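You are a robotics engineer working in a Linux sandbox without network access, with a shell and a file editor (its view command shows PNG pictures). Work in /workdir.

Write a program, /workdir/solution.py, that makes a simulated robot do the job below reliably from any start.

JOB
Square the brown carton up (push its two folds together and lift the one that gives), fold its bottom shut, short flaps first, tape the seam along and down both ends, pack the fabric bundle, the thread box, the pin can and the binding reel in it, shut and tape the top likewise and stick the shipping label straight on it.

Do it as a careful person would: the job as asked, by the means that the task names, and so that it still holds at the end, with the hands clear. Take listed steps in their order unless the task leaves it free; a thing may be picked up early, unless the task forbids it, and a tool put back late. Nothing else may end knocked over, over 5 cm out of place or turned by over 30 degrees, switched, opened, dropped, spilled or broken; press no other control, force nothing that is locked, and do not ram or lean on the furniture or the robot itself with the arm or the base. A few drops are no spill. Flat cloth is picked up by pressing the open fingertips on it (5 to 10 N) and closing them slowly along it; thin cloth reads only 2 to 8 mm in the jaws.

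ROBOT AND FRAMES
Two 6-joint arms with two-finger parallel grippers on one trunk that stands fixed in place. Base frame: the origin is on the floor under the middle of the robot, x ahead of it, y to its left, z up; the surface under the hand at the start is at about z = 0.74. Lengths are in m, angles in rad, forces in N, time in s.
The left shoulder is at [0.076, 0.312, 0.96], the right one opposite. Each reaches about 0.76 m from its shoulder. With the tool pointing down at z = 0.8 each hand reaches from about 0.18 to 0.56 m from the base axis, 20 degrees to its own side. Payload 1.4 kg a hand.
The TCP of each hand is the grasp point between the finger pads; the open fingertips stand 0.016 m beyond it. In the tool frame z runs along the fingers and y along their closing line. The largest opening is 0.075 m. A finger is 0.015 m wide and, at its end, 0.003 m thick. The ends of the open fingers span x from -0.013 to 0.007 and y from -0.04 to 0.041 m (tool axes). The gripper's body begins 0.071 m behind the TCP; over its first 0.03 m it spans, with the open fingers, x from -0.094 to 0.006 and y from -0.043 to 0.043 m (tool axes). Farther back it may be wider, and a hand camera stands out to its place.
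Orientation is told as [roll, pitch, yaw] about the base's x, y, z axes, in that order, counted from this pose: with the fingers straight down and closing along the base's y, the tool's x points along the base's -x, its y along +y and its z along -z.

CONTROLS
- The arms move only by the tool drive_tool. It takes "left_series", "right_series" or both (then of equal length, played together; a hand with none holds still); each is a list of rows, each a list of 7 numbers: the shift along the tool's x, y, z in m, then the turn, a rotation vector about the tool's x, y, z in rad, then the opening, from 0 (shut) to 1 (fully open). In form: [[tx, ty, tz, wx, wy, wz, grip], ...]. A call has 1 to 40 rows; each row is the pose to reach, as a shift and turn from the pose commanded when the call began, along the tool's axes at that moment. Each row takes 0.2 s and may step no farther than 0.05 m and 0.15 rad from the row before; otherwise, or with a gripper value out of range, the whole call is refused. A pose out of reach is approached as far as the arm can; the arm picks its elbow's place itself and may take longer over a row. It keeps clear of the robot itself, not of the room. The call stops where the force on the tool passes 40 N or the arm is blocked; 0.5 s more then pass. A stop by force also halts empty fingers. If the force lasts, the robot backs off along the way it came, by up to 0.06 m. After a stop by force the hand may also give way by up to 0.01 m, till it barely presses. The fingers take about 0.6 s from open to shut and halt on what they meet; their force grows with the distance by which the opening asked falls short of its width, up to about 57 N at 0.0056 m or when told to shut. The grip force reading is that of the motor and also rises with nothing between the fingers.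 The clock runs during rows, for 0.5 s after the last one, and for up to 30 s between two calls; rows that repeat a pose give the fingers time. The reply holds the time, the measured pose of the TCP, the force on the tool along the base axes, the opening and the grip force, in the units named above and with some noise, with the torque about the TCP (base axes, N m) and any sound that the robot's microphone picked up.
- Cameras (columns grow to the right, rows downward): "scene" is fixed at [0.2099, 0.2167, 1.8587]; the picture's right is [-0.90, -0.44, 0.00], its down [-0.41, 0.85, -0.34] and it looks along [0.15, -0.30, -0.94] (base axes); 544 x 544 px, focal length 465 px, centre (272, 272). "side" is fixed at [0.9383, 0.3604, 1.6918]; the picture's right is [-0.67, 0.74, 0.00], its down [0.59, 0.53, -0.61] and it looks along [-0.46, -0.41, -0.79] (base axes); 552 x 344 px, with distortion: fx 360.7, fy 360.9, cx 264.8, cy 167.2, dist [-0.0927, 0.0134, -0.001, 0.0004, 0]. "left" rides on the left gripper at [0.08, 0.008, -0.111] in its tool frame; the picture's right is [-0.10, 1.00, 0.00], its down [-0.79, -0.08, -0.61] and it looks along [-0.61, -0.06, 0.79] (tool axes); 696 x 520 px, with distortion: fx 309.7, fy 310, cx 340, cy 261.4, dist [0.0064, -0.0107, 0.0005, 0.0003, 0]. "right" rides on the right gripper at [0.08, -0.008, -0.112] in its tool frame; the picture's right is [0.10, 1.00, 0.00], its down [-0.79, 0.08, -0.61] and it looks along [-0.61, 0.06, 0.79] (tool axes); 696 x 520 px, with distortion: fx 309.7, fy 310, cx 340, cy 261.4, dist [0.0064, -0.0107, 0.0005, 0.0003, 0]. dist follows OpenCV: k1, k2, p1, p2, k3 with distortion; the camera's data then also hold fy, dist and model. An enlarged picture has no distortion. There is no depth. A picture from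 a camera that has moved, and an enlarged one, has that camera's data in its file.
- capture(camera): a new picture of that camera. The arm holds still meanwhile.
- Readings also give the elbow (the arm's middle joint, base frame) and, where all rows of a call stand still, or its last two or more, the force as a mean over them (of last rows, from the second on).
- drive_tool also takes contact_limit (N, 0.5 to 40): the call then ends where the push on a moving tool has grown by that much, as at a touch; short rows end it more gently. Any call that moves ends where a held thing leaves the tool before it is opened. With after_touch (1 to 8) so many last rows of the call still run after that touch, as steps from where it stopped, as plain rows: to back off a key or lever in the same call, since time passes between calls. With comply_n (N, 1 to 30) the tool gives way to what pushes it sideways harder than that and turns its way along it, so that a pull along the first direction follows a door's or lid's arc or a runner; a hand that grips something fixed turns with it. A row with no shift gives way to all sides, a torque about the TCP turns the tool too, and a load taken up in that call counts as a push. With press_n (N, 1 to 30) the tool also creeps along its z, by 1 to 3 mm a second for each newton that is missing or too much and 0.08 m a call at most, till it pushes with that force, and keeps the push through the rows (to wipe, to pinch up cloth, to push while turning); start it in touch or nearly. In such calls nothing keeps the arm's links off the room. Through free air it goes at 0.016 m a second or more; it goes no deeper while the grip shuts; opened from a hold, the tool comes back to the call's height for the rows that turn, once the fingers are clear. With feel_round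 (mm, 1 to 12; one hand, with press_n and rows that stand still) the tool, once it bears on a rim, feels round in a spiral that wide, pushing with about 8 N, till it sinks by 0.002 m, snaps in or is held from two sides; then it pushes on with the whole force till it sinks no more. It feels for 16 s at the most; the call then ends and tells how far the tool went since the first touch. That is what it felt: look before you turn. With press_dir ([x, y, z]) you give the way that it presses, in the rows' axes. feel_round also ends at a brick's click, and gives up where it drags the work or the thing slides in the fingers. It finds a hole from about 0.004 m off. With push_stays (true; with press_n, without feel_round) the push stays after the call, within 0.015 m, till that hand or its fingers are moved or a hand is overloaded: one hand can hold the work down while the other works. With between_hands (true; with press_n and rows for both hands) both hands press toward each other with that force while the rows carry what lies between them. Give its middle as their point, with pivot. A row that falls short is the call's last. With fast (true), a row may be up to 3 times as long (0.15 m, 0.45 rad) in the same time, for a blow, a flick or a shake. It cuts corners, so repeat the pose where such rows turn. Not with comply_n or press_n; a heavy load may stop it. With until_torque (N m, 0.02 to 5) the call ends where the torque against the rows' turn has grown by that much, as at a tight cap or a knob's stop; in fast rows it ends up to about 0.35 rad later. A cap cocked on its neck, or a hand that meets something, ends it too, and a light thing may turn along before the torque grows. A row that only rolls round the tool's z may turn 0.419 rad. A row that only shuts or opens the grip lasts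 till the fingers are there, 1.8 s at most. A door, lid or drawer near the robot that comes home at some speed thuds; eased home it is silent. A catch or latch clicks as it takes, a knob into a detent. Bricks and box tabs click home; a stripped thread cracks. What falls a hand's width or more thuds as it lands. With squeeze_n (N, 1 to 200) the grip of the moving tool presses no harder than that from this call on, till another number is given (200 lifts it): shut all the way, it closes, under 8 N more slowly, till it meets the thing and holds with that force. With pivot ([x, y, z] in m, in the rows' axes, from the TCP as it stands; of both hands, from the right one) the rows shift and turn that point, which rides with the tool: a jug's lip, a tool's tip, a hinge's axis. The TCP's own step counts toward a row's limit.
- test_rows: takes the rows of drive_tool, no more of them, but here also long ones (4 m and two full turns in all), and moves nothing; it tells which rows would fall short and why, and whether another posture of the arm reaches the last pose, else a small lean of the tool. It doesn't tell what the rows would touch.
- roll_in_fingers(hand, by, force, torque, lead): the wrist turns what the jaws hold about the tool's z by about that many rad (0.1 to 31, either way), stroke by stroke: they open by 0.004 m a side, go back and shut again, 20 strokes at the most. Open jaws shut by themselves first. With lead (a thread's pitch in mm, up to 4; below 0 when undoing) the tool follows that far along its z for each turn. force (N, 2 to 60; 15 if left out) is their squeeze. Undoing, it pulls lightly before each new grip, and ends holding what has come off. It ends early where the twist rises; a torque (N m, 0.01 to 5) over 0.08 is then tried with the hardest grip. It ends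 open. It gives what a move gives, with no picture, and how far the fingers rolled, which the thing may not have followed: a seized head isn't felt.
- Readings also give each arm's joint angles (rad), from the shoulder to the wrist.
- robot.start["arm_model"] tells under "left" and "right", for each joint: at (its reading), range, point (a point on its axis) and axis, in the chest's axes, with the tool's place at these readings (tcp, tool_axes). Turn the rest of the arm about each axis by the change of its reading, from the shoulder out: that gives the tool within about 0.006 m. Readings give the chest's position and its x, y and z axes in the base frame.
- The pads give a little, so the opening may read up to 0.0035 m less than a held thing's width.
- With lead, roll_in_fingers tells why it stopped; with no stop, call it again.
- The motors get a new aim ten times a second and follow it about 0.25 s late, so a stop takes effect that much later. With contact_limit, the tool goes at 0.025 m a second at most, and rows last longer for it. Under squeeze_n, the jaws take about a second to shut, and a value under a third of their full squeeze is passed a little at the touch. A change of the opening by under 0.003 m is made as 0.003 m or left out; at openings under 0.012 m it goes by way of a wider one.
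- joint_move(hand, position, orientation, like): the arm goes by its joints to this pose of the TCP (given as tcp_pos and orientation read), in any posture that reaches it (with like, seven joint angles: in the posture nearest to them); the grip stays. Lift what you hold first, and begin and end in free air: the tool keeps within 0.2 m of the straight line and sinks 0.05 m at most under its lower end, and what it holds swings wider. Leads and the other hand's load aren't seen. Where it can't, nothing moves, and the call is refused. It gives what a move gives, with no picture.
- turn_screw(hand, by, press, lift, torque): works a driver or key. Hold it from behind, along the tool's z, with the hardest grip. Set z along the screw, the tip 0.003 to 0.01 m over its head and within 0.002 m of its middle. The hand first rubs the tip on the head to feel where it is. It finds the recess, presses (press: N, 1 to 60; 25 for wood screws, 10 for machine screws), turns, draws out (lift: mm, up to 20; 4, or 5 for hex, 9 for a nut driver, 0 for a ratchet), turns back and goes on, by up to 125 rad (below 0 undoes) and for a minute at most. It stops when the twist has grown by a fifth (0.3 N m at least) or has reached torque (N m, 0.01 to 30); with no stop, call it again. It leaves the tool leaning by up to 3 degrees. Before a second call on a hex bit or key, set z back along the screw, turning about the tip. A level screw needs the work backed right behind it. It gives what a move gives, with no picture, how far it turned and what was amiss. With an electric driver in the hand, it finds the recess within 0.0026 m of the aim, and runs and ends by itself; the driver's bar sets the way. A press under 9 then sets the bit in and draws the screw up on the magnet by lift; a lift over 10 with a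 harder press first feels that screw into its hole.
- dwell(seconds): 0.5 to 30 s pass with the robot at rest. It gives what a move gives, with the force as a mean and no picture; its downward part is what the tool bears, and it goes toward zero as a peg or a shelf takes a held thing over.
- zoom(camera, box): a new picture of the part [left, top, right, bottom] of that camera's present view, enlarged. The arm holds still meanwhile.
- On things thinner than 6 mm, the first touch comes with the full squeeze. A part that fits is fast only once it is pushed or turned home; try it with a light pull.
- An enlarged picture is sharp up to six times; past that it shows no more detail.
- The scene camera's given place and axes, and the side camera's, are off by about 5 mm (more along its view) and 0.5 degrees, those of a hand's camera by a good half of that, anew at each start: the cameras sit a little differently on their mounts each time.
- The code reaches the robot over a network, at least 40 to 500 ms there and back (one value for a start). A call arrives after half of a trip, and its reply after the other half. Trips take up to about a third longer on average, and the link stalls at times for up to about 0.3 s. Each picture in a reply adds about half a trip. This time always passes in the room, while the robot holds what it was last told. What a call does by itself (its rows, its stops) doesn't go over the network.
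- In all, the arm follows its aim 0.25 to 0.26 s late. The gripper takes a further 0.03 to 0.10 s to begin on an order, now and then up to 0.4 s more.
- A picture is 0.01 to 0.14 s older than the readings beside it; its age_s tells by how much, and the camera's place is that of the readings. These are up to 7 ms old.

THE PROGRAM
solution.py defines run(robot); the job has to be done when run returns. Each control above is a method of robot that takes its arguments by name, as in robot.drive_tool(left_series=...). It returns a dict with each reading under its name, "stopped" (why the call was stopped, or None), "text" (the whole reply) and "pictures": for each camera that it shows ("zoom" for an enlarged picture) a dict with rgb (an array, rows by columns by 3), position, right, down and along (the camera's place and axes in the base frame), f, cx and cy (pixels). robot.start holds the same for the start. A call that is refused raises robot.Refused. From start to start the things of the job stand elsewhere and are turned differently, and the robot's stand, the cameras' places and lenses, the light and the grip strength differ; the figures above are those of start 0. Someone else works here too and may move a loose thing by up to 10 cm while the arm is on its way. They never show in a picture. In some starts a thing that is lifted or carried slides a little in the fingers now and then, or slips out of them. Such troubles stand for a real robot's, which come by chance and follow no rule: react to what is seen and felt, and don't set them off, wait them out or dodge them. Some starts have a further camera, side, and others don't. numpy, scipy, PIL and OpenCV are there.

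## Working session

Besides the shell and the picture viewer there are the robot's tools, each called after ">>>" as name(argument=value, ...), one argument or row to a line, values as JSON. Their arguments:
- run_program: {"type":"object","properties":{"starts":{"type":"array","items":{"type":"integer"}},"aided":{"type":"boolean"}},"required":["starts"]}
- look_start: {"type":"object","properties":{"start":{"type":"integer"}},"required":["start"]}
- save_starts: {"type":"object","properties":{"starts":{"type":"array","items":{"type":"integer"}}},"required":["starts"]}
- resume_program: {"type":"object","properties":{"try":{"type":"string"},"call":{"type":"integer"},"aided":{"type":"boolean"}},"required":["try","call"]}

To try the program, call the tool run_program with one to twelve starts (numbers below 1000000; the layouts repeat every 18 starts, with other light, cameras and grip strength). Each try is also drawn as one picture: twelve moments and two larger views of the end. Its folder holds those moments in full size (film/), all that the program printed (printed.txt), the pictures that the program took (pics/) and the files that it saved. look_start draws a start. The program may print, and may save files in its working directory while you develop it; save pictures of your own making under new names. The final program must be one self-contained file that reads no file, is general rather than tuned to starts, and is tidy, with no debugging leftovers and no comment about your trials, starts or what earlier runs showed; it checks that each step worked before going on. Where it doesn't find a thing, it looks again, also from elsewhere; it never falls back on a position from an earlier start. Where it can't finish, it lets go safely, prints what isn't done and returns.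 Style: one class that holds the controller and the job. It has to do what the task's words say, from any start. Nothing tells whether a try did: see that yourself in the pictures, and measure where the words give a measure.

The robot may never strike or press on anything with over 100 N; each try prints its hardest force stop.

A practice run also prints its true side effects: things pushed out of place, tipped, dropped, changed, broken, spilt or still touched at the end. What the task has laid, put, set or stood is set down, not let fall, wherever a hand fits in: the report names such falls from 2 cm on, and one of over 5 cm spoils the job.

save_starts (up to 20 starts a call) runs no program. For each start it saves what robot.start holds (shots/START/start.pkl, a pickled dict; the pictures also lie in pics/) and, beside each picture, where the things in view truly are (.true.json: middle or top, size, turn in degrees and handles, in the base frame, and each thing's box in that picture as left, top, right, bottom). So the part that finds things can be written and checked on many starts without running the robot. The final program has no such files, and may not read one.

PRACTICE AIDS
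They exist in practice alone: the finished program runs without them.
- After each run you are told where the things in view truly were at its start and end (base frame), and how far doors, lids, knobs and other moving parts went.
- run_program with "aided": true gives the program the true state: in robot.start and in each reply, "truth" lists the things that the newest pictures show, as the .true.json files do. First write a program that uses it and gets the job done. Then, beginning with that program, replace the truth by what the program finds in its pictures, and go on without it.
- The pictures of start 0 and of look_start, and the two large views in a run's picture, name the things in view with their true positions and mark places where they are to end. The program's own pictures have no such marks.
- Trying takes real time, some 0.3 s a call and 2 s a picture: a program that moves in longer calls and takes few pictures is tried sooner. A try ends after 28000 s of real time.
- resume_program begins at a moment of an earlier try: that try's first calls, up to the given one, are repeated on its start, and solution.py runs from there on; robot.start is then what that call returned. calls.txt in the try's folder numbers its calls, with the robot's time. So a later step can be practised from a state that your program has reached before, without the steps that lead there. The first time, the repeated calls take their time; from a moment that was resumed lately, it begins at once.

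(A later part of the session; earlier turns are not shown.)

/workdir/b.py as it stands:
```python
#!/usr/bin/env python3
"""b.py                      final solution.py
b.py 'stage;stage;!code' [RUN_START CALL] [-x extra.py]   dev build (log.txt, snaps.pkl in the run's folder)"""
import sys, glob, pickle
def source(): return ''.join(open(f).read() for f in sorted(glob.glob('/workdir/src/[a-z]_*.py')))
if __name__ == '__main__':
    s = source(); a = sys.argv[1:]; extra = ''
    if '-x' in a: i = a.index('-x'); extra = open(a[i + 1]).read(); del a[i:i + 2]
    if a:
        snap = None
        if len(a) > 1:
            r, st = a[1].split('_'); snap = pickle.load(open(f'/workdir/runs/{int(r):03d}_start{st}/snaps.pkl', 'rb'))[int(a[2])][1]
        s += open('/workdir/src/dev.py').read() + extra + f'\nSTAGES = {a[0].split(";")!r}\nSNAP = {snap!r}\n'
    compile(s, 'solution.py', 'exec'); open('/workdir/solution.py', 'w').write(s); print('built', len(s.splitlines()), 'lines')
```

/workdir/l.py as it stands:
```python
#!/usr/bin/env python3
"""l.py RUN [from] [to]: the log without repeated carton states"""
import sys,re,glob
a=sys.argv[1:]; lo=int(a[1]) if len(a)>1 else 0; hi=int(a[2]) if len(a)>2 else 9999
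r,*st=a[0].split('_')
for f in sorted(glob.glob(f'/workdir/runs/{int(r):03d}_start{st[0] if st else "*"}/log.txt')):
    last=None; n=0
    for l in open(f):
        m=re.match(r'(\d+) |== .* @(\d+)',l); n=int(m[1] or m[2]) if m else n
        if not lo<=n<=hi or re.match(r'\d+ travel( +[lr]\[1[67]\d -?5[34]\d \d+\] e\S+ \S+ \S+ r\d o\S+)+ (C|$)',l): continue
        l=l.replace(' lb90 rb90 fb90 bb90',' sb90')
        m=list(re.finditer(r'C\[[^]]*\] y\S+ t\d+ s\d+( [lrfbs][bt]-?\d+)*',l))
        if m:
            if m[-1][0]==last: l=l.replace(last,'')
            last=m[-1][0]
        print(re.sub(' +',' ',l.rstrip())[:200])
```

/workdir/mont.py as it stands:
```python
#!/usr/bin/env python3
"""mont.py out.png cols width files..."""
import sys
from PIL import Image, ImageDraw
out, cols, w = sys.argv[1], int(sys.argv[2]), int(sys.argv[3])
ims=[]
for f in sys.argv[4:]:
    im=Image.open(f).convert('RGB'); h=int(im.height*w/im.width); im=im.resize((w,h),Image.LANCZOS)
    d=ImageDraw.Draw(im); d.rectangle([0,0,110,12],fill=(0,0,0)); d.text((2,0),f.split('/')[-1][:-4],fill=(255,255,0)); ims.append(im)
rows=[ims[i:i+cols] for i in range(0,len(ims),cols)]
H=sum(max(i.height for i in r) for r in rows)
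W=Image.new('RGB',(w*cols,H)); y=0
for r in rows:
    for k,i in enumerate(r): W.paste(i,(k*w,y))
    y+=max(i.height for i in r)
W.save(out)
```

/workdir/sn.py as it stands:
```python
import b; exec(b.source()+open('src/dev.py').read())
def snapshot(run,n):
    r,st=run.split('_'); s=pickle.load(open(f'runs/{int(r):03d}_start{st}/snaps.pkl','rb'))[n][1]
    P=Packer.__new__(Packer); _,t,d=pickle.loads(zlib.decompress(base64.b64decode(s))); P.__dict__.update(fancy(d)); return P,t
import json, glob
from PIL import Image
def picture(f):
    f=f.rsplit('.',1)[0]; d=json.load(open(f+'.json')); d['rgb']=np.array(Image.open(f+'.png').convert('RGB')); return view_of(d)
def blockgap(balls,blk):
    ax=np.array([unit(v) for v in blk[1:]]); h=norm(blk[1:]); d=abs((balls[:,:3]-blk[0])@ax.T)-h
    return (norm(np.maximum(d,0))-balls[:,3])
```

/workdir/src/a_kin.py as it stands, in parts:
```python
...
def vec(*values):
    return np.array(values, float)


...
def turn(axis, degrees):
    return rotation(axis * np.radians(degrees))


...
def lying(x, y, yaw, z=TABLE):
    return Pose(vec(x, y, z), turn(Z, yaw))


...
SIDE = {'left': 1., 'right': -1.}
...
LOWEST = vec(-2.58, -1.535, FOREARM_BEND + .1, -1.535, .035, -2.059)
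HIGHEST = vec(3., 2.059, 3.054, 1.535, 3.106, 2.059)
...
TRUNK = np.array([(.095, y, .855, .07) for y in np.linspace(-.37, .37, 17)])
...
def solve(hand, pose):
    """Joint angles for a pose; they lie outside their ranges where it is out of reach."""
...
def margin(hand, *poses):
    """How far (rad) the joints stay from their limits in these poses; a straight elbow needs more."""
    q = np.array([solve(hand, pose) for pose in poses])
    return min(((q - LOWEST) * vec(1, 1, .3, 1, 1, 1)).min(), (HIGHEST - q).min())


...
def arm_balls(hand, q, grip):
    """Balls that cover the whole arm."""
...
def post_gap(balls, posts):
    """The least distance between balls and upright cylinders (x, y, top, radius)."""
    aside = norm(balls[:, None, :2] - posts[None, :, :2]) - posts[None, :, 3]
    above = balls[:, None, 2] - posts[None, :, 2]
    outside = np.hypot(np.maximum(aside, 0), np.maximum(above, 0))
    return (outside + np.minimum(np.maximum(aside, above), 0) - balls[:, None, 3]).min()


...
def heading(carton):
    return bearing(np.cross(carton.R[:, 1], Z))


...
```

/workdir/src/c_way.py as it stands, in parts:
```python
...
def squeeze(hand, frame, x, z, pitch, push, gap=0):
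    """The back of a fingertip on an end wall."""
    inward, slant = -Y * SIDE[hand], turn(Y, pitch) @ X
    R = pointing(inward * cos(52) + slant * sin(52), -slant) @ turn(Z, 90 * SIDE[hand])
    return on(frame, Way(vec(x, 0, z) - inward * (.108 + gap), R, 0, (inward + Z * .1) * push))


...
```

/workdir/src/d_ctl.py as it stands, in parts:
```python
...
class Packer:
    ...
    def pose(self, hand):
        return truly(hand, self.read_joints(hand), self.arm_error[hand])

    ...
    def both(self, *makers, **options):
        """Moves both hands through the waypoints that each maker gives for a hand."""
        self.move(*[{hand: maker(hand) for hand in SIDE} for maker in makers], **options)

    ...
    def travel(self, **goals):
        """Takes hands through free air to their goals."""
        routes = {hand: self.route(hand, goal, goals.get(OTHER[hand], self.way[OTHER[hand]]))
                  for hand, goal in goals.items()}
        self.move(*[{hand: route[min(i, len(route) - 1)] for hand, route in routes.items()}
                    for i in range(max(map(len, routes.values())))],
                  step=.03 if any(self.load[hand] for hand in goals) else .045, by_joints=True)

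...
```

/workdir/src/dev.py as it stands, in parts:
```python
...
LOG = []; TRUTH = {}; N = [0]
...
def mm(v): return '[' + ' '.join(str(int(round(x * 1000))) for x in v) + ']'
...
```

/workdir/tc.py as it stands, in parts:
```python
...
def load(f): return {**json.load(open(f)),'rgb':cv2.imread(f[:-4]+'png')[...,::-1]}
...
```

>>> run_program(
  starts=[2,7,9,15],
  aided=true,
)

```text
start 2: the program ran to its end; ended at 507 s after 233 calls; force stops 0; side effects: none; picture: runs/078_start2/film.png
truly, at the start (base frame, m): brown carton middle [0.49, 0.083, 0.742], turned -75.0 degrees; fabric bundle middle [0.476, 0.303, 0.756], turned 105.0 degrees; brown carton inside top [0.454, 0.073, 0.821], turned -75.0 degrees; thread box middle [0.567, 0.275, 0.755], turned -106.0 degrees; pin can middle [0.441, -0.234, 0.753], turned -104.0 degrees; binding reel middle [0.41, -0.359, 0.757], turned -60.0 degrees; shipping label middle [0.65, 0.255, 0.815], turned -96.0 degrees; brown carton back bottom flap middle [0.451, -0.09, 0.751], turned to 0.0 degrees (shut 90.0, open 0.0); brown carton right bottom flap middle [0.461, -0.111, 0.744], turned to -0.0 degrees (shut 90.0, open 0.0); brown carton front bottom flap middle [0.41, 0.061, 0.742], turned to 0.0 degrees (shut 90.0, open 0.0); brown carton left bottom flap middle [0.408, 0.085, 0.748], turned to 0.0 degrees (shut 90.0, open 0.0); brown carton back wall middle [0.532, -0.068, 0.751], turned to 178.0 degrees (shut 90.0, open 0.0); brown carton left wall middle [0.484, 0.106, 0.748], turned to 2.0 degrees (shut 90.0, open 0.0); brown carton back top flap middle [0.612, -0.046, 0.751], turned to 0.0 degrees (shut 90.0, open 0.0); brown carton front top flap middle [0.571, 0.105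, 0.742], turned to 0.0 degrees (shut 90.0, open 0.0); brown carton left top flap middle [0.561, 0.127, 0.748], turned to 0.0 degrees (shut 90.0, open 0.0)
truly, at the end (base frame, m): brown carton middle [0.315, 0.025, 0.122], turned -118.0 degrees; fabric bundle middle [0.508, 0.397, 0.756], turned 89.0 degrees; brown carton inside top [0.386, -0.012, 0.16], turned -118.0 degrees; thread box middle [0.567, 0.275, 0.755], turned -106.0 degrees; pin can middle [0.575, -0.404, 0.753], turned 47.0 degrees; binding reel middle [0.41, -0.359, 0.757], turned -60.0 degrees; shipping label middle [0.65, 0.255, 0.815], turned -96.0 degrees; red tape gun middle [0.489, -0.471, 0.769], turned -100.0 degrees
truly, parts that move: brown carton back bottom flap turns from 90 (shut) to 0 (open) degrees: 0 at the start, -7.5 to 90.3 on the way, 90.2 at the end; brown carton right bottom flap turns from 90 (shut) to 0 (open) degrees: -0 at the start, -0.6 to 144.9 on the way, 89.9 at the end; brown carton front bottom flap turns from 90 (shut) to 0 (open) degrees: 0 at the start, -4.9 to 90.3 on the way, 90.2 at the end; brown carton left bottom flap turns from 90 (shut) to 0 (open) degrees: 0 at the start, -1.1 to 142.6 on the way, 89.9 at the end; brown carton back wall turns from 90 (shut) to 0 (open) degrees: 178 at the start, 45 to 178 on the way, 92.5 at the end; brown carton left wall turns from 90 (shut) to 0 (open) degrees: 2 at the start, 2 to 135 on the way, 87.5 at the end; brown carton back top flap turns from 90 (shut) to 0 (open) degrees: 0 at the start, -0.2 to 3 on the way, 1 at the end; brown carton front top flap turns from 90 (shut) to 0 (open) degrees: 0 at the start, -5.5 to 2.2 on the way, 0.4 at the end
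lay_on_side 227 the carton does not look as it should
Stopped, as the carton does not look as it should. Still to do: pack it, shut its top, tape its top, stick the label on.

start 7: the program ran to its end; ended at 570 s after 247 calls; force stops 0; side effects: none; picture: runs/078_start7/film.png
truly, at the start (base frame, m): brown carton middle [0.461, 0.269, 0.742], turned -78.0 degrees; fabric bundle middle [0.33, 0.446, 0.756], turned -74.0 degrees; brown carton inside top [0.425, 0.262, 0.821], turned -78.0 degrees; thread box middle [0.419, 0.462, 0.755], turned -84.0 degrees; pin can middle [0.412, -0.06, 0.753], turned 99.0 degrees; binding reel middle [0.416, -0.18, 0.757], turned -67.0 degrees; shipping label middle [0.507, 0.485, 0.815], turned -78.0 degrees; brown carton back bottom flap middle [0.411, 0.1, 0.751], turned to 0.0 degrees (shut 90.0, open 0.0); brown carton right bottom flap middle [0.419, 0.077, 0.744], turned to -0.0 degrees (shut 90.0, open 0.0); brown carton left bottom flap middle [0.379, 0.276, 0.748], turned to 0.0 degrees (shut 90.0, open 0.0); brown carton front bottom flap middle [0.38, 0.252, 0.742], turned to 0.0 degrees (shut 90.0, open 0.0); brown carton left wall middle [0.457, 0.292, 0.748], turned to 2.0 degrees (shut 90.0, open 0.0); brown carton back wall middle [0.493, 0.116, 0.751], turned to 178.0 degrees (shut 90.0, open 0.0); brown carton left top flap middle [0.535, 0.308, 0.748], turned to 0.0 degrees (shut 90.0, open 0.0); label feeder middle [0.533, 0.49, 0.777], turned -78.0 degrees; brown carton front top flap middle [0.543, 0.286, 0.742], turned to 0.0 degrees (shut 90.0, open 0.0)
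truly, at the end (base frame, m): brown carton middle [0.28, -0.496, 0.045], turned 157.0 degrees; fabric bundle middle [0.33, 0.446, 0.756], turned -74.0 degrees; brown carton inside top [0.312, -0.423, 0.008], turned 157.0 degrees; thread box middle [0.419, 0.462, 0.755], turned -84.0 degrees; pin can middle [0.471, -0.3, 0.753], turned -81.0 degrees; binding reel middle [0.496, -0.418, 0.757], turned -37.0 degrees; shipping label middle [0.507, 0.485, 0.815], turned -78.0 degrees; label feeder middle [0.533, 0.49, 0.777], turned -78.0 degrees
truly, parts that move: brown carton back bottom flap turns from 90 (shut) to 0 (open) degrees: 0 at the start, -7.3 to 90.3 on the way, 90.3 at the end; brown carton right bottom flap turns from 90 (shut) to 0 (open) degrees: -0 at the start, -1.5 to 143 on the way, 90 at the end; brown carton left bottom flap turns from 90 (shut) to 0 (open) degrees: 0 at the start, 0 to 145.9 on the way, 90 at the end; brown carton front bottom flap turns from 90 (shut) to 0 (open) degrees: 0 at the start, -4.7 to 90.3 on the way, 90.2 at the end; brown carton left wall turns from 90 (shut) to 0 (open) degrees: 2 at the start, 2 to 135 on the way, 89.3 at the end; brown carton back wall turns from 90 (shut) to 0 (open) degrees: 178 at the start, 45 to 178 on the way, 90.7 at the end; brown carton left top flap turns from 90 (shut) to 0 (open) degrees: 0 at the start, -1.2 to 0.1 on the way, -1.1 at the end; brown carton front top flap turns from 90 (shut) to 0 (open) degrees: 0 at the start, -3.8 to 2.9 on the way, 0.9 at the end
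lay_on_side 241 the carton does not look as it should
Stopped, as the carton does not look as it should. Still to do: pack it, shut its top, tape its top, stick the label on.

start 9: the program ran to its end; ended at 1059 s after 430 calls; force stops 0; side effects: none; picture: runs/078_start9/film.png
truly, at the start (base frame, m): brown carton middle [0.456, 0.074, 0.742], turned -90.0 degrees; fabric bundle middle [0.356, 0.354, 0.756], turned -99.0 degrees; brown carton inside top [0.418, 0.074, 0.821], turned -90.0 degrees; thread box middle [0.44, 0.332, 0.755], turned 73.0 degrees; pin can middle [0.331, -0.262, 0.753], turned -1.0 degrees; binding reel middle [0.333, -0.344, 0.757], turned -143.0 degrees; shipping label middle [0.543, 0.277, 0.815], turned -90.0 degrees; brown carton back bottom flap middle [0.374, -0.082, 0.751], turned to 0.0 degrees (shut 90.0, open 0.0); brown carton back wall middle [0.457, -0.082, 0.751], turned to 178.0 degrees (shut 90.0, open 0.0); brown carton front bottom flap middle [0.373, 0.074, 0.742], turned to 0.0 degrees (shut 90.0, open 0.0); brown carton left bottom flap middle [0.376, 0.097, 0.748], turned to 0.0 degrees (shut 90.0, open 0.0); brown carton back top flap middle [0.541, -0.081, 0.751], turned to 0.0 degrees (shut 90.0, open 0.0); brown carton left wall middle [0.456, 0.098, 0.748], turned to 2.0 degrees (shut 90.0, open 0.0); brown carton front top flap middle [0.539, 0.075, 0.742], turned to 0.0 degrees (shut 90.0, open 0.0); brown carton left top flap middle [0.535, 0.098, 0.748], turned to 0.0 degrees (shut 90.0, open 0.0); red tape gun middle [0.588, -0.299, 0.769], turned 10.0 degrees
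truly, at the end (base frame, m): brown carton middle [0.529, -0.02, 0.785], turned -66.0 degrees; fabric bundle middle [0.477, -0.006, 0.763], turned 115.0 degrees; brown carton inside top [0.457, -0.053, 0.748], turned -66.0 degrees; thread box middle [0.414, -0.028, 0.762], turned -67.0 degrees; pin can middle [0.518, -0.092, 0.76], turned 6.0 degrees; binding reel middle [0.457, -0.104, 0.764], turned -28.0 degrees; shipping label middle [0.422, -0.069, 0.831], turned -155.0 degrees; red tape gun middle [0.447, -0.507, 0.769], turned 40.0 degrees
truly, parts that move: brown carton back bottom flap turns from 90 (shut) to 0 (open) degrees: 0 at the start, -8 to 90.3 on the way, 90 at the end; brown carton back wall turns from 90 (shut) to 0 (open) degrees: 178 at the start, 45 to 178 on the way, 90.3 at the end; brown carton front bottom flap turns from 90 (shut) to 0 (open) degrees: 0 at the start, -3.2 to 90.3 on the way, 90 at the end; brown carton left bottom flap turns from 90 (shut) to 0 (open) degrees: 0 at the start, 0 to 147.6 on the way, 89.7 at the end; brown carton back top flap turns from 90 (shut) to 0 (open) degrees: 0 at the start, -6.9 to 90.3 on the way, 90.2 at the end; brown carton left wall turns from 90 (shut) to 0 (open) degrees: 2 at the start, 2 to 135 on the way, 89.7 at the end; brown carton front top flap turns from 90 (shut) to 0 (open) degrees: 0 at the start, -13.9 to 90.3 on the way, 90.2 at the end; brown carton left top flap turns from 90 (shut) to 0 (open) degrees: 0 at the start, -1.4 to 123.6 on the way, 89.9 at the end
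make_room 66 the jaws have missed the pin can
open_carton 118 the folds do not give

start 15: the program ran to its end; ended at 1051 s after 443 calls; force stops 1, the hardest at 40 N; side effects: none; picture: runs/078_start15/film.png
truly, at the start (base frame, m): brown carton middle [0.459, -0.006, 0.742], turned -102.0 degrees; fabric bundle middle [0.628, 0.018, 0.756], turned 80.0 degrees; brown carton inside top [0.422, 0.002, 0.821], turned -102.0 degrees; thread box middle [0.497, 0.188, 0.755], turned -108.0 degrees; pin can middle [0.3, -0.307, 0.753], turned -102.0 degrees; binding reel middle [0.244, -0.455, 0.757], turned 177.0 degrees; shipping label middle [0.587, 0.174, 0.815], turned -102.0 degrees; brown carton back bottom flap middle [0.345, -0.141, 0.751], turned to 0.0 degrees (shut 90.0, open 0.0); brown carton back wall middle [0.427, -0.158, 0.751], turned to 178.0 degrees (shut 90.0, open 0.0); brown carton back top flap middle [0.508, -0.175, 0.751], turned to 0.0 degrees (shut 90.0, open 0.0); brown carton front bottom flap middle [0.378, 0.012, 0.742], turned to 0.0 degrees (shut 90.0, open 0.0); brown carton left bottom flap middle [0.386, 0.034, 0.748], turned to 0.0 degrees (shut 90.0, open 0.0); brown carton left wall middle [0.464, 0.018, 0.748], turned to 2.0 degrees (shut 90.0, open 0.0); brown carton front top flap middle [0.541, -0.023, 0.742], turned to 0.0 degrees (shut 90.0, open 0.0); red tape gun middle [0.508, -0.398, 0.769], turned -2.0 degrees; brown carton left top flap middle [0.542, 0.001, 0.748], turned to 0.0 degrees (shut 90.0, open 0.0)
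truly, at the end (base frame, m): brown carton middle [0.561, -0.206, 0.785], turned 18.0 degrees; fabric bundle middle [0.55, -0.273, 0.763], turned 17.0 degrees; brown carton inside top [0.586, -0.282, 0.748], turned 18.0 degrees; thread box middle [0.575, -0.33, 0.762], turned -163.0 degrees; pin can middle [0.65, -0.24, 0.76], turned 11.0 degrees; binding reel middle [0.647, -0.298, 0.764], turned -51.0 degrees; shipping label middle [0.587, 0.174, 0.815], turned -102.0 degrees; red tape gun middle [0.335, -0.509, 0.769], turned -105.0 degrees; brown carton left wall middle [0.488, -0.315, 0.785], turned to 89.6 degrees (shut 90.0, open 0.0)
truly, parts that move: brown carton back bottom flap turns from 90 (shut) to 0 (open) degrees: 0 at the start, -7.3 to 90.3 on the way, 90 at the end; brown carton back wall turns from 90 (shut) to 0 (open) degrees: 178 at the start, 45 to 178 on the way, 90.4 at the end; brown carton back top flap turns from 90 (shut) to 0 (open) degrees: 0 at the start, -6.4 to 90.3 on the way, 45.9 at the end; brown carton front bottom flap turns from 90 (shut) to 0 (open) degrees: 0 at the start, -6.9 to 90.3 on the way, 90 at the end; brown carton left bottom flap turns from 90 (shut) to 0 (open) degrees: 0 at the start, 0 to 141.5 on the way, 89.7 at the end; brown carton left wall turns from 90 (shut) to 0 (open) degrees: 2 at the start, 2 to 135 on the way, 89.6 at the end; brown carton front top flap turns from 90 (shut) to 0 (open) degrees: 0 at the start, -11.8 to 90.3 on the way, 51.9 at the end; brown carton left top flap turns from 90 (shut) to 0 (open) degrees: 0 at the start, -3.9 to 123.8 on the way, 87.4 at the end
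open_carton 113 a move was stopped in row 3 (right hand): the force on the tool passed its limit at 40 N (the readings are from after the stop); the commanded pose is
pack 278 the pin can has moved
tape 394 the tape does not cover the seam
tape 401 a pose is out of reach of the left hand
tape 416 a pose is out of reach of the left hand
tape 431 a pose is out of reach of the left hand
Stopped, as a pose is out of reach of the left hand. Still to do: tape its top, stick the label on.
```

```bash
cd /workdir; ./l.py 78_2 208 227 | cut -c1-170; ./l.py 78_7 228 241 | cut -c1-170; ./l.py 78_9 | sed -n '/== lay_on_side/,/== pack/p' | tail -22| cut -c1-170;  ./l.py 78_15 | grep lay_on_side | cut -c1-170
```

```text
208 SEEN C[452 -6 862] y50.3 s90.0 up(90, 90, 90, 90) fit 0.84 true C[450 -10 862] y51 t90 s88 sb90 0s
208 taped 0.95
== lay_on_side @208
209 SEEN C[452 -6 862] y50.5 s90.0 up(90, 90, 90, 90) fit 0.84 true 0s
210 travel l[420 83 940] e[-3 1 -1] r0 o0.0 r[477 -95 942] e[-3 -1 1] r1 o0.0
211 drag l[500 54 907] e[-5 -4 -4] r2 o0.0 r[405 -105 908] e[0 -7 -3] r1 o0.0 C[451 -32 862] y6 t90 s88 sb90
212 drag l[504 56 939] e[-1 -2 -1] r1 o0.0 r[404 -99 940] e[-1 -1 -1] r0 o0.0 C[452 -32 862] y6 t90 s88 sb90
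214 SEEN C[452 -31 862] y6.2 s90.0 up(90, 90, 90, 90) fit 0.84 true 0s
215 travel l[494 52 940] e[1 0 -1] r0 o0.0 r[409 -116 940] e[-2 -2 -1] r0 o0.0
216 drag l[501 60 906] e[-4 2 -5] r1 o0.0 r[405 -105 907] e[0 -7 -4] r2 o0.0 C[456 -26 862] y2 t90 s88 sb90
217 drag l[506 58 939] e[1 0 -2] r0 o0.0 r[404 -100 943] e[-1 -2 2] r1 o0.0 C[451 -24 860] y1 t88 s88 sb90
219 SEEN C[450 -22 862] y0.5 s90.0 up(90, 90, 90, 90) fit 0.85 true 0s
220 travel l[382 116 860] e[-2 1 0] r1 o0.0 r[385 -165 857] e[-2 -4 -3] r1 o0.0
221 lay_on_side l[385 80 862] e[0 -6 2] r1 o0.0 r[384 -127 861] e[-3 4 1] r1 o0.0 C[452 -27 860] y1 t89 s88 sb90
222 lay_on_side l[402 74 950] e[-2 -12 10] r4 o0.0 r[401 -119 946] e[-5 12 6] r3 o0.0 C[353 -5 814] y0 t164 s88 sb90
223 lay_on_side l[446 65 894] e[-6 -21 12] r5 o0.0 r[447 -111 892] e[-6 19 10] r5 o0.0 C[345 8 430] y-28 t90 s88 sb90 heard: thud
224 lay_on_side l[450 126 882] e[-1 0 -3] r0 o0.0 r[454 -171 884] e[0 -1 -1] r0 o0.0
FAILED RuntimeError('the carton does not look as it should')
228 SEEN C[453 -28 862] y7.0 s90.0 up(90, 90, 90, 90) fit 0.79 true C[464 -29 862] y8 t90 s89 sb90 0s
229 travel l[492 55 941] e[-1 0 0] r0 o0.0 r[412 -114 941] e[-1 -2 0] r0 o0.0
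230 drag l[499 60 907] e[-6 2 -4] r2 o0.0 r[405 -101 906] e[0 -3 -5] r1 o0.0 C[466 -23 862] y4 t90 s89 sb90
231 drag l[505 59 938] e[0 1 -3] r0 o0.0 r[404 -98 941] e[-1 0 0] r1 o0.0 C[464 -23 862] y4 t90 s89 sb90
233 SEEN C[453 -23 862] y3.0 s90.0 up(90, 90, 90, 90) fit 0.80 true 0s
234 travel l[381 112 859] e[-1 0 -1] r0 o0.0 r[393 -165 862] e[-3 0 2] r1 o0.0
235 lay_on_side l[383 77 862] e[-1 -5 2] r1 o0.0 r[389 -132 856] e[-6 2 -4] r1 o0.0 C[465 -20 863] y3 t90 s89 sb90
236 lay_on_side l[404 68 954] e[2 -15 14] r5 o0.0 r[409 -119 949] e[-5 14 9] r4 o0.0 C[305 -46 804] y-1 t139 s89 sb90
237 lay_on_side l[447 63 898] e[-4 -22 16] r5 o0.0 r[455 -110 893] e[-7 20 11] r5 o0.0 C[318 -266 394] y67 t90 s89 sb90 heard: thud, thud, thud
238 lay_on_side l[449 125 884] e[0 0 -1] r0 o0.0 r[464 -172 885] e[0 -1 0] r0 o0.0
FAILED RuntimeError('the carton does not look as it should')
235 SEEN C[450 -55 862] y6.4 s90.0 up(90, 90, 90, 90) fit 0.79 true 0s
236 travel l[486 30 940] e[-5 2 -1] r0 o0.0 r[406 -140 938] e[-3 -2 -3] r1 o0.0
237 drag l[500 30 909] e[-5 2 -2] r2 o0.0 r[406 -132 906] e[1 -4 -4] r1 o0.0 C[460 -52 862] y3 t90 s88 sb90
238 drag l[507 29 939] e[2 1 -2] r0 o0.0 r[406 -129 942] e[1 -1 1] r1 o0.0
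240 SEEN C[456 -52 862] y3.0 s90.0 up(90, 90, 90, 90) fit 0.81 true 0s
241 travel l[384 85 860] e[-1 2 0] r0 o0.0 r[396 -194 858] e[-3 -1 -2] r0 o0.0
242 lay_on_side l[385 49 861] e[-1 -3 1] r1 o0.0 r[396 -161 862] e[-2 2 2] r1 o0.0 C[460 -54 862] y4 t90 s88 sb90
243 lay_on_side l[406 51 941] e[1 -3 1] r1 o0.0 r[415 -160 940] e[-2 3 0] r1 o0.0 C[404 -56 872] y2 t169 s88 sb90
244 lay_on_side l[456 53 890] e[2 -3 8] r2 o0.0 r[465 -157 890] e[0 2 8] r1 o0.0 C[462 -54 824] y2 t176 s88 sb90
245 lay_on_side l[452 96 885] e[1 0 0] r0 o0.0 r[466 -201 884] e[-1 -2 -1] r0 o0.0 C[463 -54 822] y1 t180 s88 sb90
247 SEEN C[459 -52 822] y1.1 s90.0 up(0, 0, 0, 0) fit 0.75 true 0s
248 SEEN C[420 -53 862] y1.0 s90.0 up(90, 90, 90, 90) fit 0.73 true 0s
248 taped 0.00
== stand_on_bottom @248
249 travel l[330 36 910] e[-2 -3 -4] r1 o52.4
250 stand_up l[374 -6 897] e[-1 -1 0] r0 o52.4
251 grip l[382 -12 921] e[7 -7 24] r5 o2.5 C[464 -57 826] y3 t177 s88 sb90 ft-14
252 stand_up l[540 -4 876] e[6 -2 9] r2 o2.5 C[459 -47 789] y0 t90 s88 sb90 ft-3
253 grip l[538 -4 872] e[4 -2 5] r1 o37.5 C[459 -46 785] y0 t90 s88 sb90 ft-3
254 stand_up l[533 43 909] e[0 -2 -4] r1 o37.5
256 SEEN C[466 -28 785] y5.3 s90.0 up(0, 0, 0, 0) fit 0.76 true C[463 -34 785] y4 t90 s88 sb90 ft-3 0s
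== pack('fabric bundle') @256
== lay_on_side @228
237 lay_on_side l[380 3 861] e[0 -1 1] r0 o0.0 r[382 -205 847] e[-3 6 -13] r3 o0.0 C[451 -103 863] y2 t90 s88 sb90
238 lay_on_side l[402 4 942] e[3 0 2] r1 o0.0 r[402 -203 923] e[-2 8 -17] r4 o0.0 C[415 -96 874] y4 t173 s88 sb90
239 lay_on_side l[454 7 891] e[7 1 9] r2 o0.0 r[452 -201 873] e[0 9 -9] r3 o0.0 C[467 -97 828] y3 t176 s88 sb90
240 lay_on_side l[446 45 882] e[0 -1 -3] r0 o0.0 r[453 -243 871] e[0 7 -14] r3 o0.0 C[466 -100 822] y3 t180 s88 sb90
```

```bash
cd /workdir && export OMP_NUM_THREADS=1 && python3 - <<'E'
from sn import *
for by in (-.02,-.10):
  f=lying(.455,by,0)
  for x,z in ((-.04,.12),(-.02,.12),(-.02,.19),(.01,.19),(.03,.125)):
    row=[]
    for pitch in range(0,111,10):
        m=[]
        for h in SIDE:
            w=squeeze(h,f,x,z,pitch,6); q=solve(h,w); B=arm_balls(h,q,0)
            m.append((margin(h,w),1+int(np.minimum(q-LOWEST,HIGHEST-q).argmin()),h[0],min(post_gap(B,TRUNK),(B[:,2]-B[:,3]).min()-.815)))
        k=min(m); row.append(f'{k[0]:.2f}{k[2]}{k[1]}/{min(a[3] for a in m)*1000:.0f}')
    print(by,x,z,' '.join(row))
E
grep -h ZONE runs/078*/log.txt | uniq; python3 - <<'E'
import pickle
print([round(float(pickle.load(open(f'/tmp/map{n}.pkl','rb'))['edge'][0] if not isinstance(pickle.load(open(f'/tmp/map{n}.pkl','rb'))['edge'][0],str) else pickle.load(open(f'/tmp/map{n}.pkl','rb'))['edge'][1][0]),3) for n in range(18)])
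E
```

```text
-0.02 -0.04 0.12 -0.51r4/-63 -0.09r4/-43 0.27r3/-21 0.38r3/3 0.51r3/27 0.61l3/42 0.56l3/42 0.50l5/42 0.45l5/42 0.39l4/42 0.33l4/42 0.25r4/42
-0.02 -0.02 0.12 -0.41r4/-63 -0.02r4/-43 0.35r3/-21 0.46r3/3 0.59r3/27 0.58l3/42 0.53l3/42 0.48l5/42 0.42l5/42 0.35l4/42 0.28l4/42 0.17r4/42
-0.02 -0.02 0.19 0.03r4/7 0.31r3/27 0.43r3/49 0.57r3/73 0.59l3/97 0.54l3/112 0.49l5/112 0.43l5/112 0.37l4/112 0.30l4/112 0.19r4/112 -0.08r4/112
-0.02 0.01 0.19 0.09r4/7 0.43r3/27 0.54r3/49 0.60l3/73 0.55l3/97 0.50l3/112 0.44l5/112 0.38l4/112 0.31l4/112 0.24l4/112 0.05r4/112 -0.32r4/109
-0.02 0.03 0.125 -0.19r4/-58 0.16r4/-38 0.51l4/-16 0.60l3/8 0.56l3/32 0.51l3/47 0.46l5/47 0.39l5/47 0.32l4/47 0.24l4/47 0.13l4/47 -0.19r4/45
-0.1 -0.04 0.12 -0.55r4/-63 -0.06r4/-43 0.25r3/-21 0.37r3/3 0.52r3/27 0.57l3/42 0.52l3/42 0.47l5/42 0.42l5/42 0.36l4/42 0.30l4/42 0.10r4/42
-0.1 -0.02 0.12 -0.44r4/-63 0.01r4/-43 0.33r3/-21 0.45r3/3 0.58l3/27 0.54l3/42 0.50l3/42 0.44l5/42 0.39l5/42 0.32l4/42 0.25l4/42 0.02r4/42
-0.1 -0.02 0.19 0.01r4/7 0.29r3/27 0.42r3/49 0.57r3/73 0.55l3/97 0.50l3/112 0.45l5/112 0.40l4/112 0.34l4/112 0.27l4/112 0.04r4/112 -0.24r4/112
-0.1 0.01 0.19 0.07r4/7 0.41r3/27 0.53r3/49 0.56l3/73 0.52l3/97 0.47l3/112 0.41l5/112 0.35l4/112 0.28l4/112 0.19r4/112 -0.11r4/112 -0.43r4/106
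-0.1 0.03 0.125 -0.21r4/-58 0.19r4/-38 0.54r3/-16 0.56l3/8 0.52l3/32 0.48l3/47 0.42l5/47 0.36l5/47 0.29l4/47 0.20l4/47 0.02r4/47 -0.30r4/43
  ZONE flat [440 -100] bench [455 -100] edge [0.287 0.21 ]
  ZONE flat [480 -10] bench [455 -20] edge [0.392 0.07 ]
  ZONE flat [480 10] bench [455 -20] edge [ 0.338 -0.2  ]
  ZONE flat [480 -120] bench [455 -50] edge [0.29 0.  ]
[0.284, 0.278, 0.377, 0.323, 0.329, 0.362, 0.359, 0.338, 0.347, 0.293, 0.368, 0.302, 0.368, 0.323, 0.35, 0.296, 0.302, 0.275]
```

```bash
cd /workdir && cat > x4.py <<'E'
def e1(self):
    frame=lying(*self.carton.p[:2],heading(self.carton))
    def sq(*w,**k):
        self.both(lambda h: squeeze(h,frame,*w),**k)
        t=TRUTH['brown carton']; C=(vec(*t['centre'])+vec(*TRUTH['brown carton back wall']['centre']))/2
        LOG[-1]+=' REL'+''.join(mm((turn(Y,90-t['tilt'])@frame.R.T@(self.pose(h).p-C))[::2]) for h in SIDE)
    self.travel(**{h: squeeze(h,frame,-.035,.125,35,0,.03) for h in SIDE})
    sq(-.035,.125,35,0,step=.01); sq(-.035,.125,35,6,step=.01)
    for w in ((-.03,.15,42),(-.02,.17,55),(-.01,.185,68),(0,.185,82),(.01,.18,97),(.01,.16,97),(.03,.14,97),(.035,.116,97)): sq(*w,6,step=.005)
    sq(.035,.117,97,0,step=.01); sq(.035,.12,97,0,.04,step=.01)
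E
python3 b.py '!self.straighten(0);!e1(self)' 78_2 208 -x x4.py
```

```text
built 1897 lines
```

>>> resume_program(
  try="078_start2",
  call=208,
  aided=true,
)

```text
start 2: the program ran to its end; ended at 510 s after 25 calls; force stops 0; side effects: none; picture: runs/079_start2/film.png
truly, at the start (base frame, m): brown carton middle [0.49, 0.083, 0.742], turned -75.0 degrees; fabric bundle middle [0.476, 0.303, 0.756], turned 105.0 degrees; brown carton inside top [0.454, 0.073, 0.821], turned -75.0 degrees; thread box middle [0.567, 0.275, 0.755], turned -106.0 degrees; pin can middle [0.441, -0.234, 0.753], turned -104.0 degrees; binding reel middle [0.41, -0.359, 0.757], turned -60.0 degrees; shipping label middle [0.65, 0.255, 0.815], turned -96.0 degrees; brown carton back bottom flap middle [0.451, -0.09, 0.751], turned to 0.0 degrees (shut 90.0, open 0.0); brown carton right bottom flap middle [0.461, -0.111, 0.744], turned to -0.0 degrees (shut 90.0, open 0.0); brown carton front bottom flap middle [0.41, 0.061, 0.742], turned to 0.0 degrees (shut 90.0, open 0.0); brown carton left bottom flap middle [0.408, 0.085, 0.748], turned to 0.0 degrees (shut 90.0, open 0.0); brown carton back wall middle [0.532, -0.068, 0.751], turned to 178.0 degrees (shut 90.0, open 0.0); brown carton left wall middle [0.484, 0.106, 0.748], turned to 2.0 degrees (shut 90.0, open 0.0); brown carton back top flap middle [0.612, -0.046, 0.751], turned to 0.0 degrees (shut 90.0, open 0.0); brown carton front top flap middle [0.571, 0.105, 0.742], turned to 0.0 degrees (shut 90.0, open 0.0); brown carton left top flap middle [0.561, 0.127, 0.748], turned to 0.0 degrees (shut 90.0, open 0.0)
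truly, at the end (base frame, m): brown carton middle [0.486, -0.023, 0.901], turned -88.0 degrees; fabric bundle middle [0.508, 0.397, 0.756], turned 89.0 degrees; brown carton inside top [0.523, -0.021, 0.822], turned -88.0 degrees; thread box middle [0.567, 0.275, 0.755], turned -106.0 degrees; pin can middle [0.575, -0.404, 0.753], turned 47.0 degrees; binding reel middle [0.41, -0.359, 0.757], turned -60.0 degrees; shipping label middle [0.65, 0.255, 0.815], turned -96.0 degrees; brown carton left wall middle [0.481, 0.077, 0.821], turned to 87.5 degrees (shut 90.0, open 0.0); brown carton right wall middle [0.49, -0.129, 0.821], turned to 87.5 degrees (shut 90.0, open 0.0); brown carton left top flap middle [0.402, 0.073, 0.821], turned to 0.2 degrees (shut 90.0, open 0.0); brown carton left bottom flap middle [0.523, 0.039, 0.823], turned to 89.9 degrees (shut 90.0, open 0.0); brown carton right top flap middle [0.411, -0.132, 0.822], turned to 0.7 degrees (shut 90.0, open 0.0); brown carton right bottom flap middle [0.528, -0.088, 0.82], turned to 89.9 degrees (shut 90.0, open 0.0); brown carton front bottom flap middle [0.529, -0.021, 0.862], turned to 90.2 degrees (shut 90.0, open 0.0); brown carton front top flap middle [0.402, -0.027, 0.901], turned to 0.9 degrees (shut 90.0, open 0.0); brown carton back bottom flap middle [0.529, -0.028, 0.781], turned to 90.2 degrees (shut 90.0, open 0.0)
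truly, parts that move: brown carton back bottom flap turns from 90 (shut) to 0 (open) degrees: 0 at the start, -7.5 to 90.3 on the way, 90.2 at the end; brown carton right bottom flap turns from 90 (shut) to 0 (open) degrees: -0 at the start, -0.6 to 144.9 on the way, 89.9 at the end; brown carton front bottom flap turns from 90 (shut) to 0 (open) degrees: 0 at the start, -4.9 to 90.3 on the way, 90.2 at the end; brown carton left bottom flap turns from 90 (shut) to 0 (open) degrees: 0 at the start, -1.1 to 142.6 on the way, 89.9 at the end; brown carton back wall turns from 90 (shut) to 0 (open) degrees: 178 at the start, 45 to 178 on the way, 92.5 at the end; brown carton left wall turns from 90 (shut) to 0 (open) degrees: 2 at the start, 2 to 135 on the way, 87.5 at the end; brown carton back top flap turns from 90 (shut) to 0 (open) degrees: 0 at the start, -1.4 to 3 on the way, 1.5 at the end; brown carton front top flap turns from 90 (shut) to 0 (open) degrees: 0 at the start, -5.5 to 2.2 on the way, 0.9 at the end
```

```bash
cd /workdir && ./l.py 79_2 218 | cut -c1-170; ./l.py 78_15 352 394 | cut -c1-170
```

```text
218 drag l[506 57 938] e[1 -1 -3] r0 o0.0 r[405 -99 942] e[0 -1 2] r0 o0.0 C[452 -26 862] y2 t90 s88 sb90
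220 SEEN C[452 -25 862] y2.4 s90.0 up(90, 90, 90, 90) fit 0.83 true 0s
== !e1(self) @220
221 travel l[408 111 864] e[-3 0 -1] r1 o0.0 r[420 -167 857] e[-2 -3 -8] r1 o0.0
222 sq l[412 83 862] e[-1 1 -3] r0 o0.0 r[418 -136 859] e[-4 -2 -6] r1 o0.0 REL[-36 0][-39 -4]
223 sq l[412 77 867] e[-1 -5 2] r1 o0.0 r[416 -130 862] e[-6 5 -3] r1 o0.0 C[453 -28 863] y3 t90 s88 sb90 REL[-37 4][-42 -1]
224 sq l[415 77 894] e[-2 -5 4] r2 o0.0 r[425 -131 892] e[-2 3 2] r1 o0.0 C[456 -28 881] y4 t107 s88 sb90 REL[-39 2][-38 0]
225 sq l[427 78 912] e[-1 -4 2] r1 o0.0 r[433 -128 911] e[-3 6 1] r1 o0.0 C[461 -26 889] y4 t126 s88 sb90 REL[-38 2][-39 -1]
226 sq l[437 78 928] e[-1 -5 3] r1 o0.0 r[443 -129 925] e[-3 4 0] r1 o0.0 C[464 -27 896] y3 t141 s88 sb90 REL[-39 3][-39 -1]
227 sq l[447 78 928] e[0 -5 3] r1 o0.0 r[455 -129 927] e[-2 4 2] r1 o0.0 C[466 -26 891] y3 t156 s88 sb90 REL[-40 3][-39 1]
228 sq l[457 79 923] e[0 -5 3] r1 o0.0 r[465 -127 923] e[-1 5 3] r1 o0.0 C[466 -26 884] y2 t170 s88 sb90 REL[-39 2][-40 1]
229 sq l[457 79 903] e[0 -5 3] r1 o0.0 r[465 -127 904] e[-1 5 4] r1 o0.0 C[468 -26 864] y2 t170 s88 sb90 REL[-39 1][-40 0]
230 sq l[478 80 884] e[0 -5 4] r1 o0.0 r[485 -126 884] e[-2 5 4] r1 o0.0 C[488 -26 844] y3 t170 s88 sb90 REL[-40 2][-41 0]
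231 sq l[482 80 860] e[0 -5 4] r1 o0.0 r[490 -124 863] e[-1 7 7] r1 o0.0 C[486 -26 822] y2 t179 s88 sb90 REL[-37 2][-41 1]
232 sq l[481 85 856] e[-2 0 -1] r1 o0.0 r[489 -131 853] e[-3 0 -4] r1 o0.0 C[486 -26 822] y2 t180 s88 sb90 REL[-35 -1][-31 -2]
233 sq l[478 124 855] e[-3 -1 -5] r1 o0.0 r[495 -171 862] e[2 0 2] r1 o0.0 REL[-34 -2][-40 3]
== end @233
352 hold_seam l[420 -73 827] e[-6 -1 -6] r1 o74.4 C[467 -102 785] y51 t90 s90 sb90 lt90 rt87 ft90 bt90
353 travel r[569 -186 759] e[-11 9 -20] r4 o21.7
354 hub [ 6.3 -0.3 3. ]
355 roll r[550 -171 757] e[-3 2 -22] r3 o21.7 C[467 -102 785] y51 t90 s90 sb90 lt90 rt90 ft90 bt90 heard: rip ROLLER [0 -114 -72]
356 roll r[547 -172 762] e[-3 -1 -25] r3 o21.9 heard: rip ROLLER [-2 -115 -67]
357 roll r[547 -172 769] e[-3 -1 -25] r3 o21.9 ROLLER [-3 -115 -60]
358 roll r[547 -172 776] e[-3 -1 -25] r4 o21.9 ROLLER [-2 -115 -52]
359 roll r[547 -172 783] e[-3 -1 -26] r4 o21.9 heard: rip ROLLER [-2 -115 -45]
360 roll r[548 -172 791] e[-2 -1 -26] r4 o21.9 heard: snap, rip ROLLER [-2 -116 -38]
361 roll r[548 -172 799] e[-2 -1 -26] r4 o21.9 ROLLER [-2 -116 -30]
362 roll r[552 -172 818] e[2 -1 -25] r4 o21.9 heard: rip ROLLER [0 -119 -11]
363 roll r[552 -172 823] e[2 -1 -26] r4 o21.9 ROLLER [1 -119 -6]
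364 roll r[552 -170 833] e[2 1 -22] r3 o21.9 ROLLER [2 -118 4]
365 roll r[525 -146 842] e[-25 25 -19] r6 o21.7 ROLLER [3 -82 13]
366 roll r[493 -105 841] e[18 6 -3] r3 o21.7 ROLLER [16 -31 12]
367 end_tape l[422 -71 866] e[-1 -2 -2] r0 o75.0 C[467 -102 785] y51 t90 s90 sb90 lt90 rt90 ft90 bt54
368 end_tape l[448 -14 859] e[-2 0 0] r0 o1.9 C[467 -102 785] y51 t90 s90 sb90 lt90 rt90 ft90 bt53
369 end_tape l[447 -12 827] e[-3 1 -6] r1 o0.9
370 roll r[425 -53 844] e[33 -10 0] r10 o21.7 heard: snap
371 roll r[399 -43 844] e[8 0 0] r4 o21.7 ROLLER [6 81 15]
372 roll r[360 -18 807] e[-6 5 -25] r3 o21.7 ROLLER [0 127 -22]
373 roll r[366 -40 794] e[-1 -16 -22] r5 o21.7 heard: rip ROLLER [-13 108 -34]
374 roll r[366 -39 787] e[-2 -15 -22] r6 o21.7 heard: snap, rip ROLLER [-13 109 -42]
375 roll r[366 -40 779] e[-2 -16 -22] r6 o21.7 ROLLER [-14 108 -50]
376 roll r[366 -40 770] e[-2 -16 -23] r5 o21.7 ROLLER [-14 109 -59]
377 roll r[366 -40 763] e[-2 -16 -22] r5 o21.7 heard: rip ROLLER [-14 109 -66]
378 roll r[368 -38 760] e[0 -14 -17] r4 o21.7 ROLLER [-11 108 -69]
379 roll r[370 -34 760] e[3 -10 -9] r4 o21.7 ROLLER [-6 109 -69]
380 roll r[373 -22 762] e[7 0 -5] r4 o21.7 ROLLER [5 115 -67]
381 roll r[380 -7 774] e[14 16 7] r4 o21.7 C[468 -102 785] y51 t90 s90 sb90 lt90 rt90 ft90 bt53 ROLLER [21 119 -55]
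382 roll r[392 5 788] e[26 28 21] r7 o21.7 ROLLER [38 117 -41]
383 roll r[344 -2 760] e[-1 3 -14] r2 o21.7 ROLLER [2 150 -69]
384 cut_tape r[340 1 854] e[-5 6 -25] r3 o21.7 heard: snap
385 cut_tape l[451 -11 869] e[1 2 0] r1 o1.9 C[468 -102 785] y51 t90 s90 sb90 lt88 rt88 ft53 bt53
387 travel r[328 -455 800] e[-1 3 -1] r3 o21.7 C[586 -282 785] y-72 t90 s90 sb90 lt87 rt88 ft52 bt46
388 put r[325 -459 753] e[-3 -1 2] r4 o21.7
389 put r[324 -459 752] e[-4 -1 1] r4 o21.7
390 grip r[324 -459 752] e[-4 0 1] r4 o59.8
391 put r[328 -458 800] e[0 0 -1] r3 o59.8
392 travel r[180 -535 997] e[6 10 7] r3 o59.8
394 SEEN C[581 -278 785] y109.0 s90.0 up(90, 90, 90, 90) fit 0.77 true 0s
394 SEEN C[581 -278 785] y109.0 s90.0 up(90, 90, 90, 90) fit 0.77 true 0s
394 taped 0.00
FAILED RuntimeError('the tape does not cover the seam')
```

```bash
cd /workdir && ./l.py 78_15 340 351 | cut -c1-200; ./l.py 78_15 106 116 | cut -c1-150; ./l.py 78_9 107 118 | cut -c1-150; f=$(ls runs/078_start9/pics/*zoom.png | tail -3); python3 mont.py v/m.png 3 520 $f
```

```text
340 travel l[496 -26 889] e[-1 -2 1] r0 o1.5 r[393 -145 871] e[-3 5 -17] r3 o1.9 C[467 -102 785] y51 t90 s90 sb90 lt86 rt86 ft33 bt40
341 press_long_flaps l[464 -61 832] e[4 9 -1] r2 o1.2 r[414 -117 830] e[-18 -12 -4] r7 o1.9 C[467 -102 785] y51 t90 s90 sb90 lt90 rt90 ft90 bt90
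342 press_long_flaps l[489 -34 886] e[0 0 -1] r0 o1.5 r[401 -135 869] e[-2 7 -18] r3 o1.9 C[467 -102 785] y51 t90 s90 sb90 lt87 rt87 ft46 bt49
343 travel l[174 545 989] e[0 0 -1] r0 o1.5 r[180 -535 994] e[6 10 4] r3 o1.9
344 SEEN C[461 -100 785] y51.2 s90.0 up(47, 85, 47, 85) fit 0.78 true 0s
== tape @344
345 SEEN tape gun [328 -518] y-108 true [332 -515 769] y-109.0 t0
346 travel r[325 -464 802] e[-1 3 -2] r3 o60.1
347 like 0.78 [-8 2 0]
348 pick r[316 -462 753] e[-2 2 -1] r3 o60.1
349 grip r[315 -463 751] e[-3 2 -2] r3 o21.7
350 pick r[317 -462 802] e[-1 2 -1] r3 o21.7
351 travel l[424 -71 903] e[-2 1 -1] r0 o75.0
106 travel l[422 92 780] e[-1 1 2] r0 o37.6 r[452 -290 782] e[-1 1 2] r1 o0.0 C[444 -104 746] y4 t0 s2
107 open_carton l[420 90 737] e[-3 0 13] r1 o37.5 r[452 -291 741] e[-1 1 16] r1 o0.0
108 push l[423 76 739] e[-2 6 7] r1 o37.6 r[452 -289 742] e[-1 2 2] r1 o0.0 C[444 -108 746] y5 t0 s2
109 push l[424 74 740] e[0 4 7] r0 o37.6 r[452 -286 742] e[-1 5 2] r1 o0.0
110 push l[422 74 756] e[-2 5 -7] r1 o37.6 r[452 -285 742] e[-1 6 2] r1 o0.0 C[443 -108 754] y5 t2 s2
111 push l[423 71 785] e[-2 6 -8] r1 o37.6 r[452 -283 742] e[-2 7 2] r2 o0.0 C[443 -110 768] y5 t7 s2
112 push l[423 65 814] e[-2 7 -9] r2 o37.6 r[452 -282 742] e[-1 9 2] r2 o0.0 C[444 -111 782] y5 t12 s2
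113 push l[426 54 845] e[0 4 -8] r2 o37.6 r[452 -292 743] e[-1 -1 3] r1 o0.0 C[443 -109 753] y6 t1 s6 stopped in row 3 (right hand): the force on the 
FAILED RuntimeError('a move was stopped in row 3 (right hand): the force on the tool passed its limit at 40 N (the readings are from after the stop); 
114 let_go l[429 50 847] e[2 -4 2] r1 o52.6 r[451 -286 743] e[-1 6 0] r2 o15.0 C[442 -96 751] y6 t0 s5
115 let_go r[446 -285 800] e[-1 6 -2] r2 o15.0
116 let_go l[424 61 898] e[-1 -3 -6] r1 o52.6
107 travel l[483 83 782] e[-2 0 4] r0 o38.1 r[486 -294 781] e[1 5 1] r1 o0.0 C[489 -108 746] y0 t0 s2
108 open_carton l[483 82 743] e[-1 -2 19] r1 o37.8 r[485 -295 739] e[0 5 14] r1 o0.0 C[489 -108 747] y0 t1 s2
109 push l[486 77 745] e[2 10 6] r1 o38.1 r[485 -293 740] e[0 2 0] r1 o0.0 C[488 -108 747] y0 t1 s2
110 push l[486 74 745] e[2 7 6] r1 o38.1 r[484 -290 740] e[0 5 0] r1 o0.0 C[488 -108 747] y1 t1 s2
111 push l[480 73 760] e[-4 7 -9] r2 o38.1 r[485 -289 740] e[0 6 0] r1 o0.0 C[485 -108 754] y1 t3 s2
112 push l[481 69 789] e[-3 8 -10] r2 o38.1 r[484 -287 740] e[0 7 0] r2 o0.0 C[486 -109 768] y1 t8 s2
113 push l[481 64 818] e[-3 8 -11] r2 o38.1 r[484 -286 739] e[0 9 -1] r2 o0.0 C[485 -111 784] y1 t13 s2
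114 push l[481 58 845] e[-3 12 -14] r3 o38.1 r[485 -286 740] e[0 9 0] r2 o0.0 C[485 -114 798] y1 t17 s2
115 push l[484 47 879] e[0 13 -9] r2 o38.1 r[485 -285 740] e[0 10 0] r2 o0.0 C[486 -120 814] y1 t23 s2
116 push l[487 33 907] e[3 15 -12] r3 o38.1 r[485 -284 740] e[0 10 0] r2 o0.0 C[488 -127 828] y0 t28 s2
117 push l[481 70 793] e[-3 8 -6] r3 o38.1 r[484 -288 740] e[0 6 0] r1 o0.0 C[485 -110 772] y1 t9 s2
118 push l[483 75 743] e[-2 8 5] r2 o37.8 r[484 -292 740] e[0 3 0] r1 o0.0 C[486 -108 747] y1 t1 s2
FAILED RuntimeError('the folds do not give')
```

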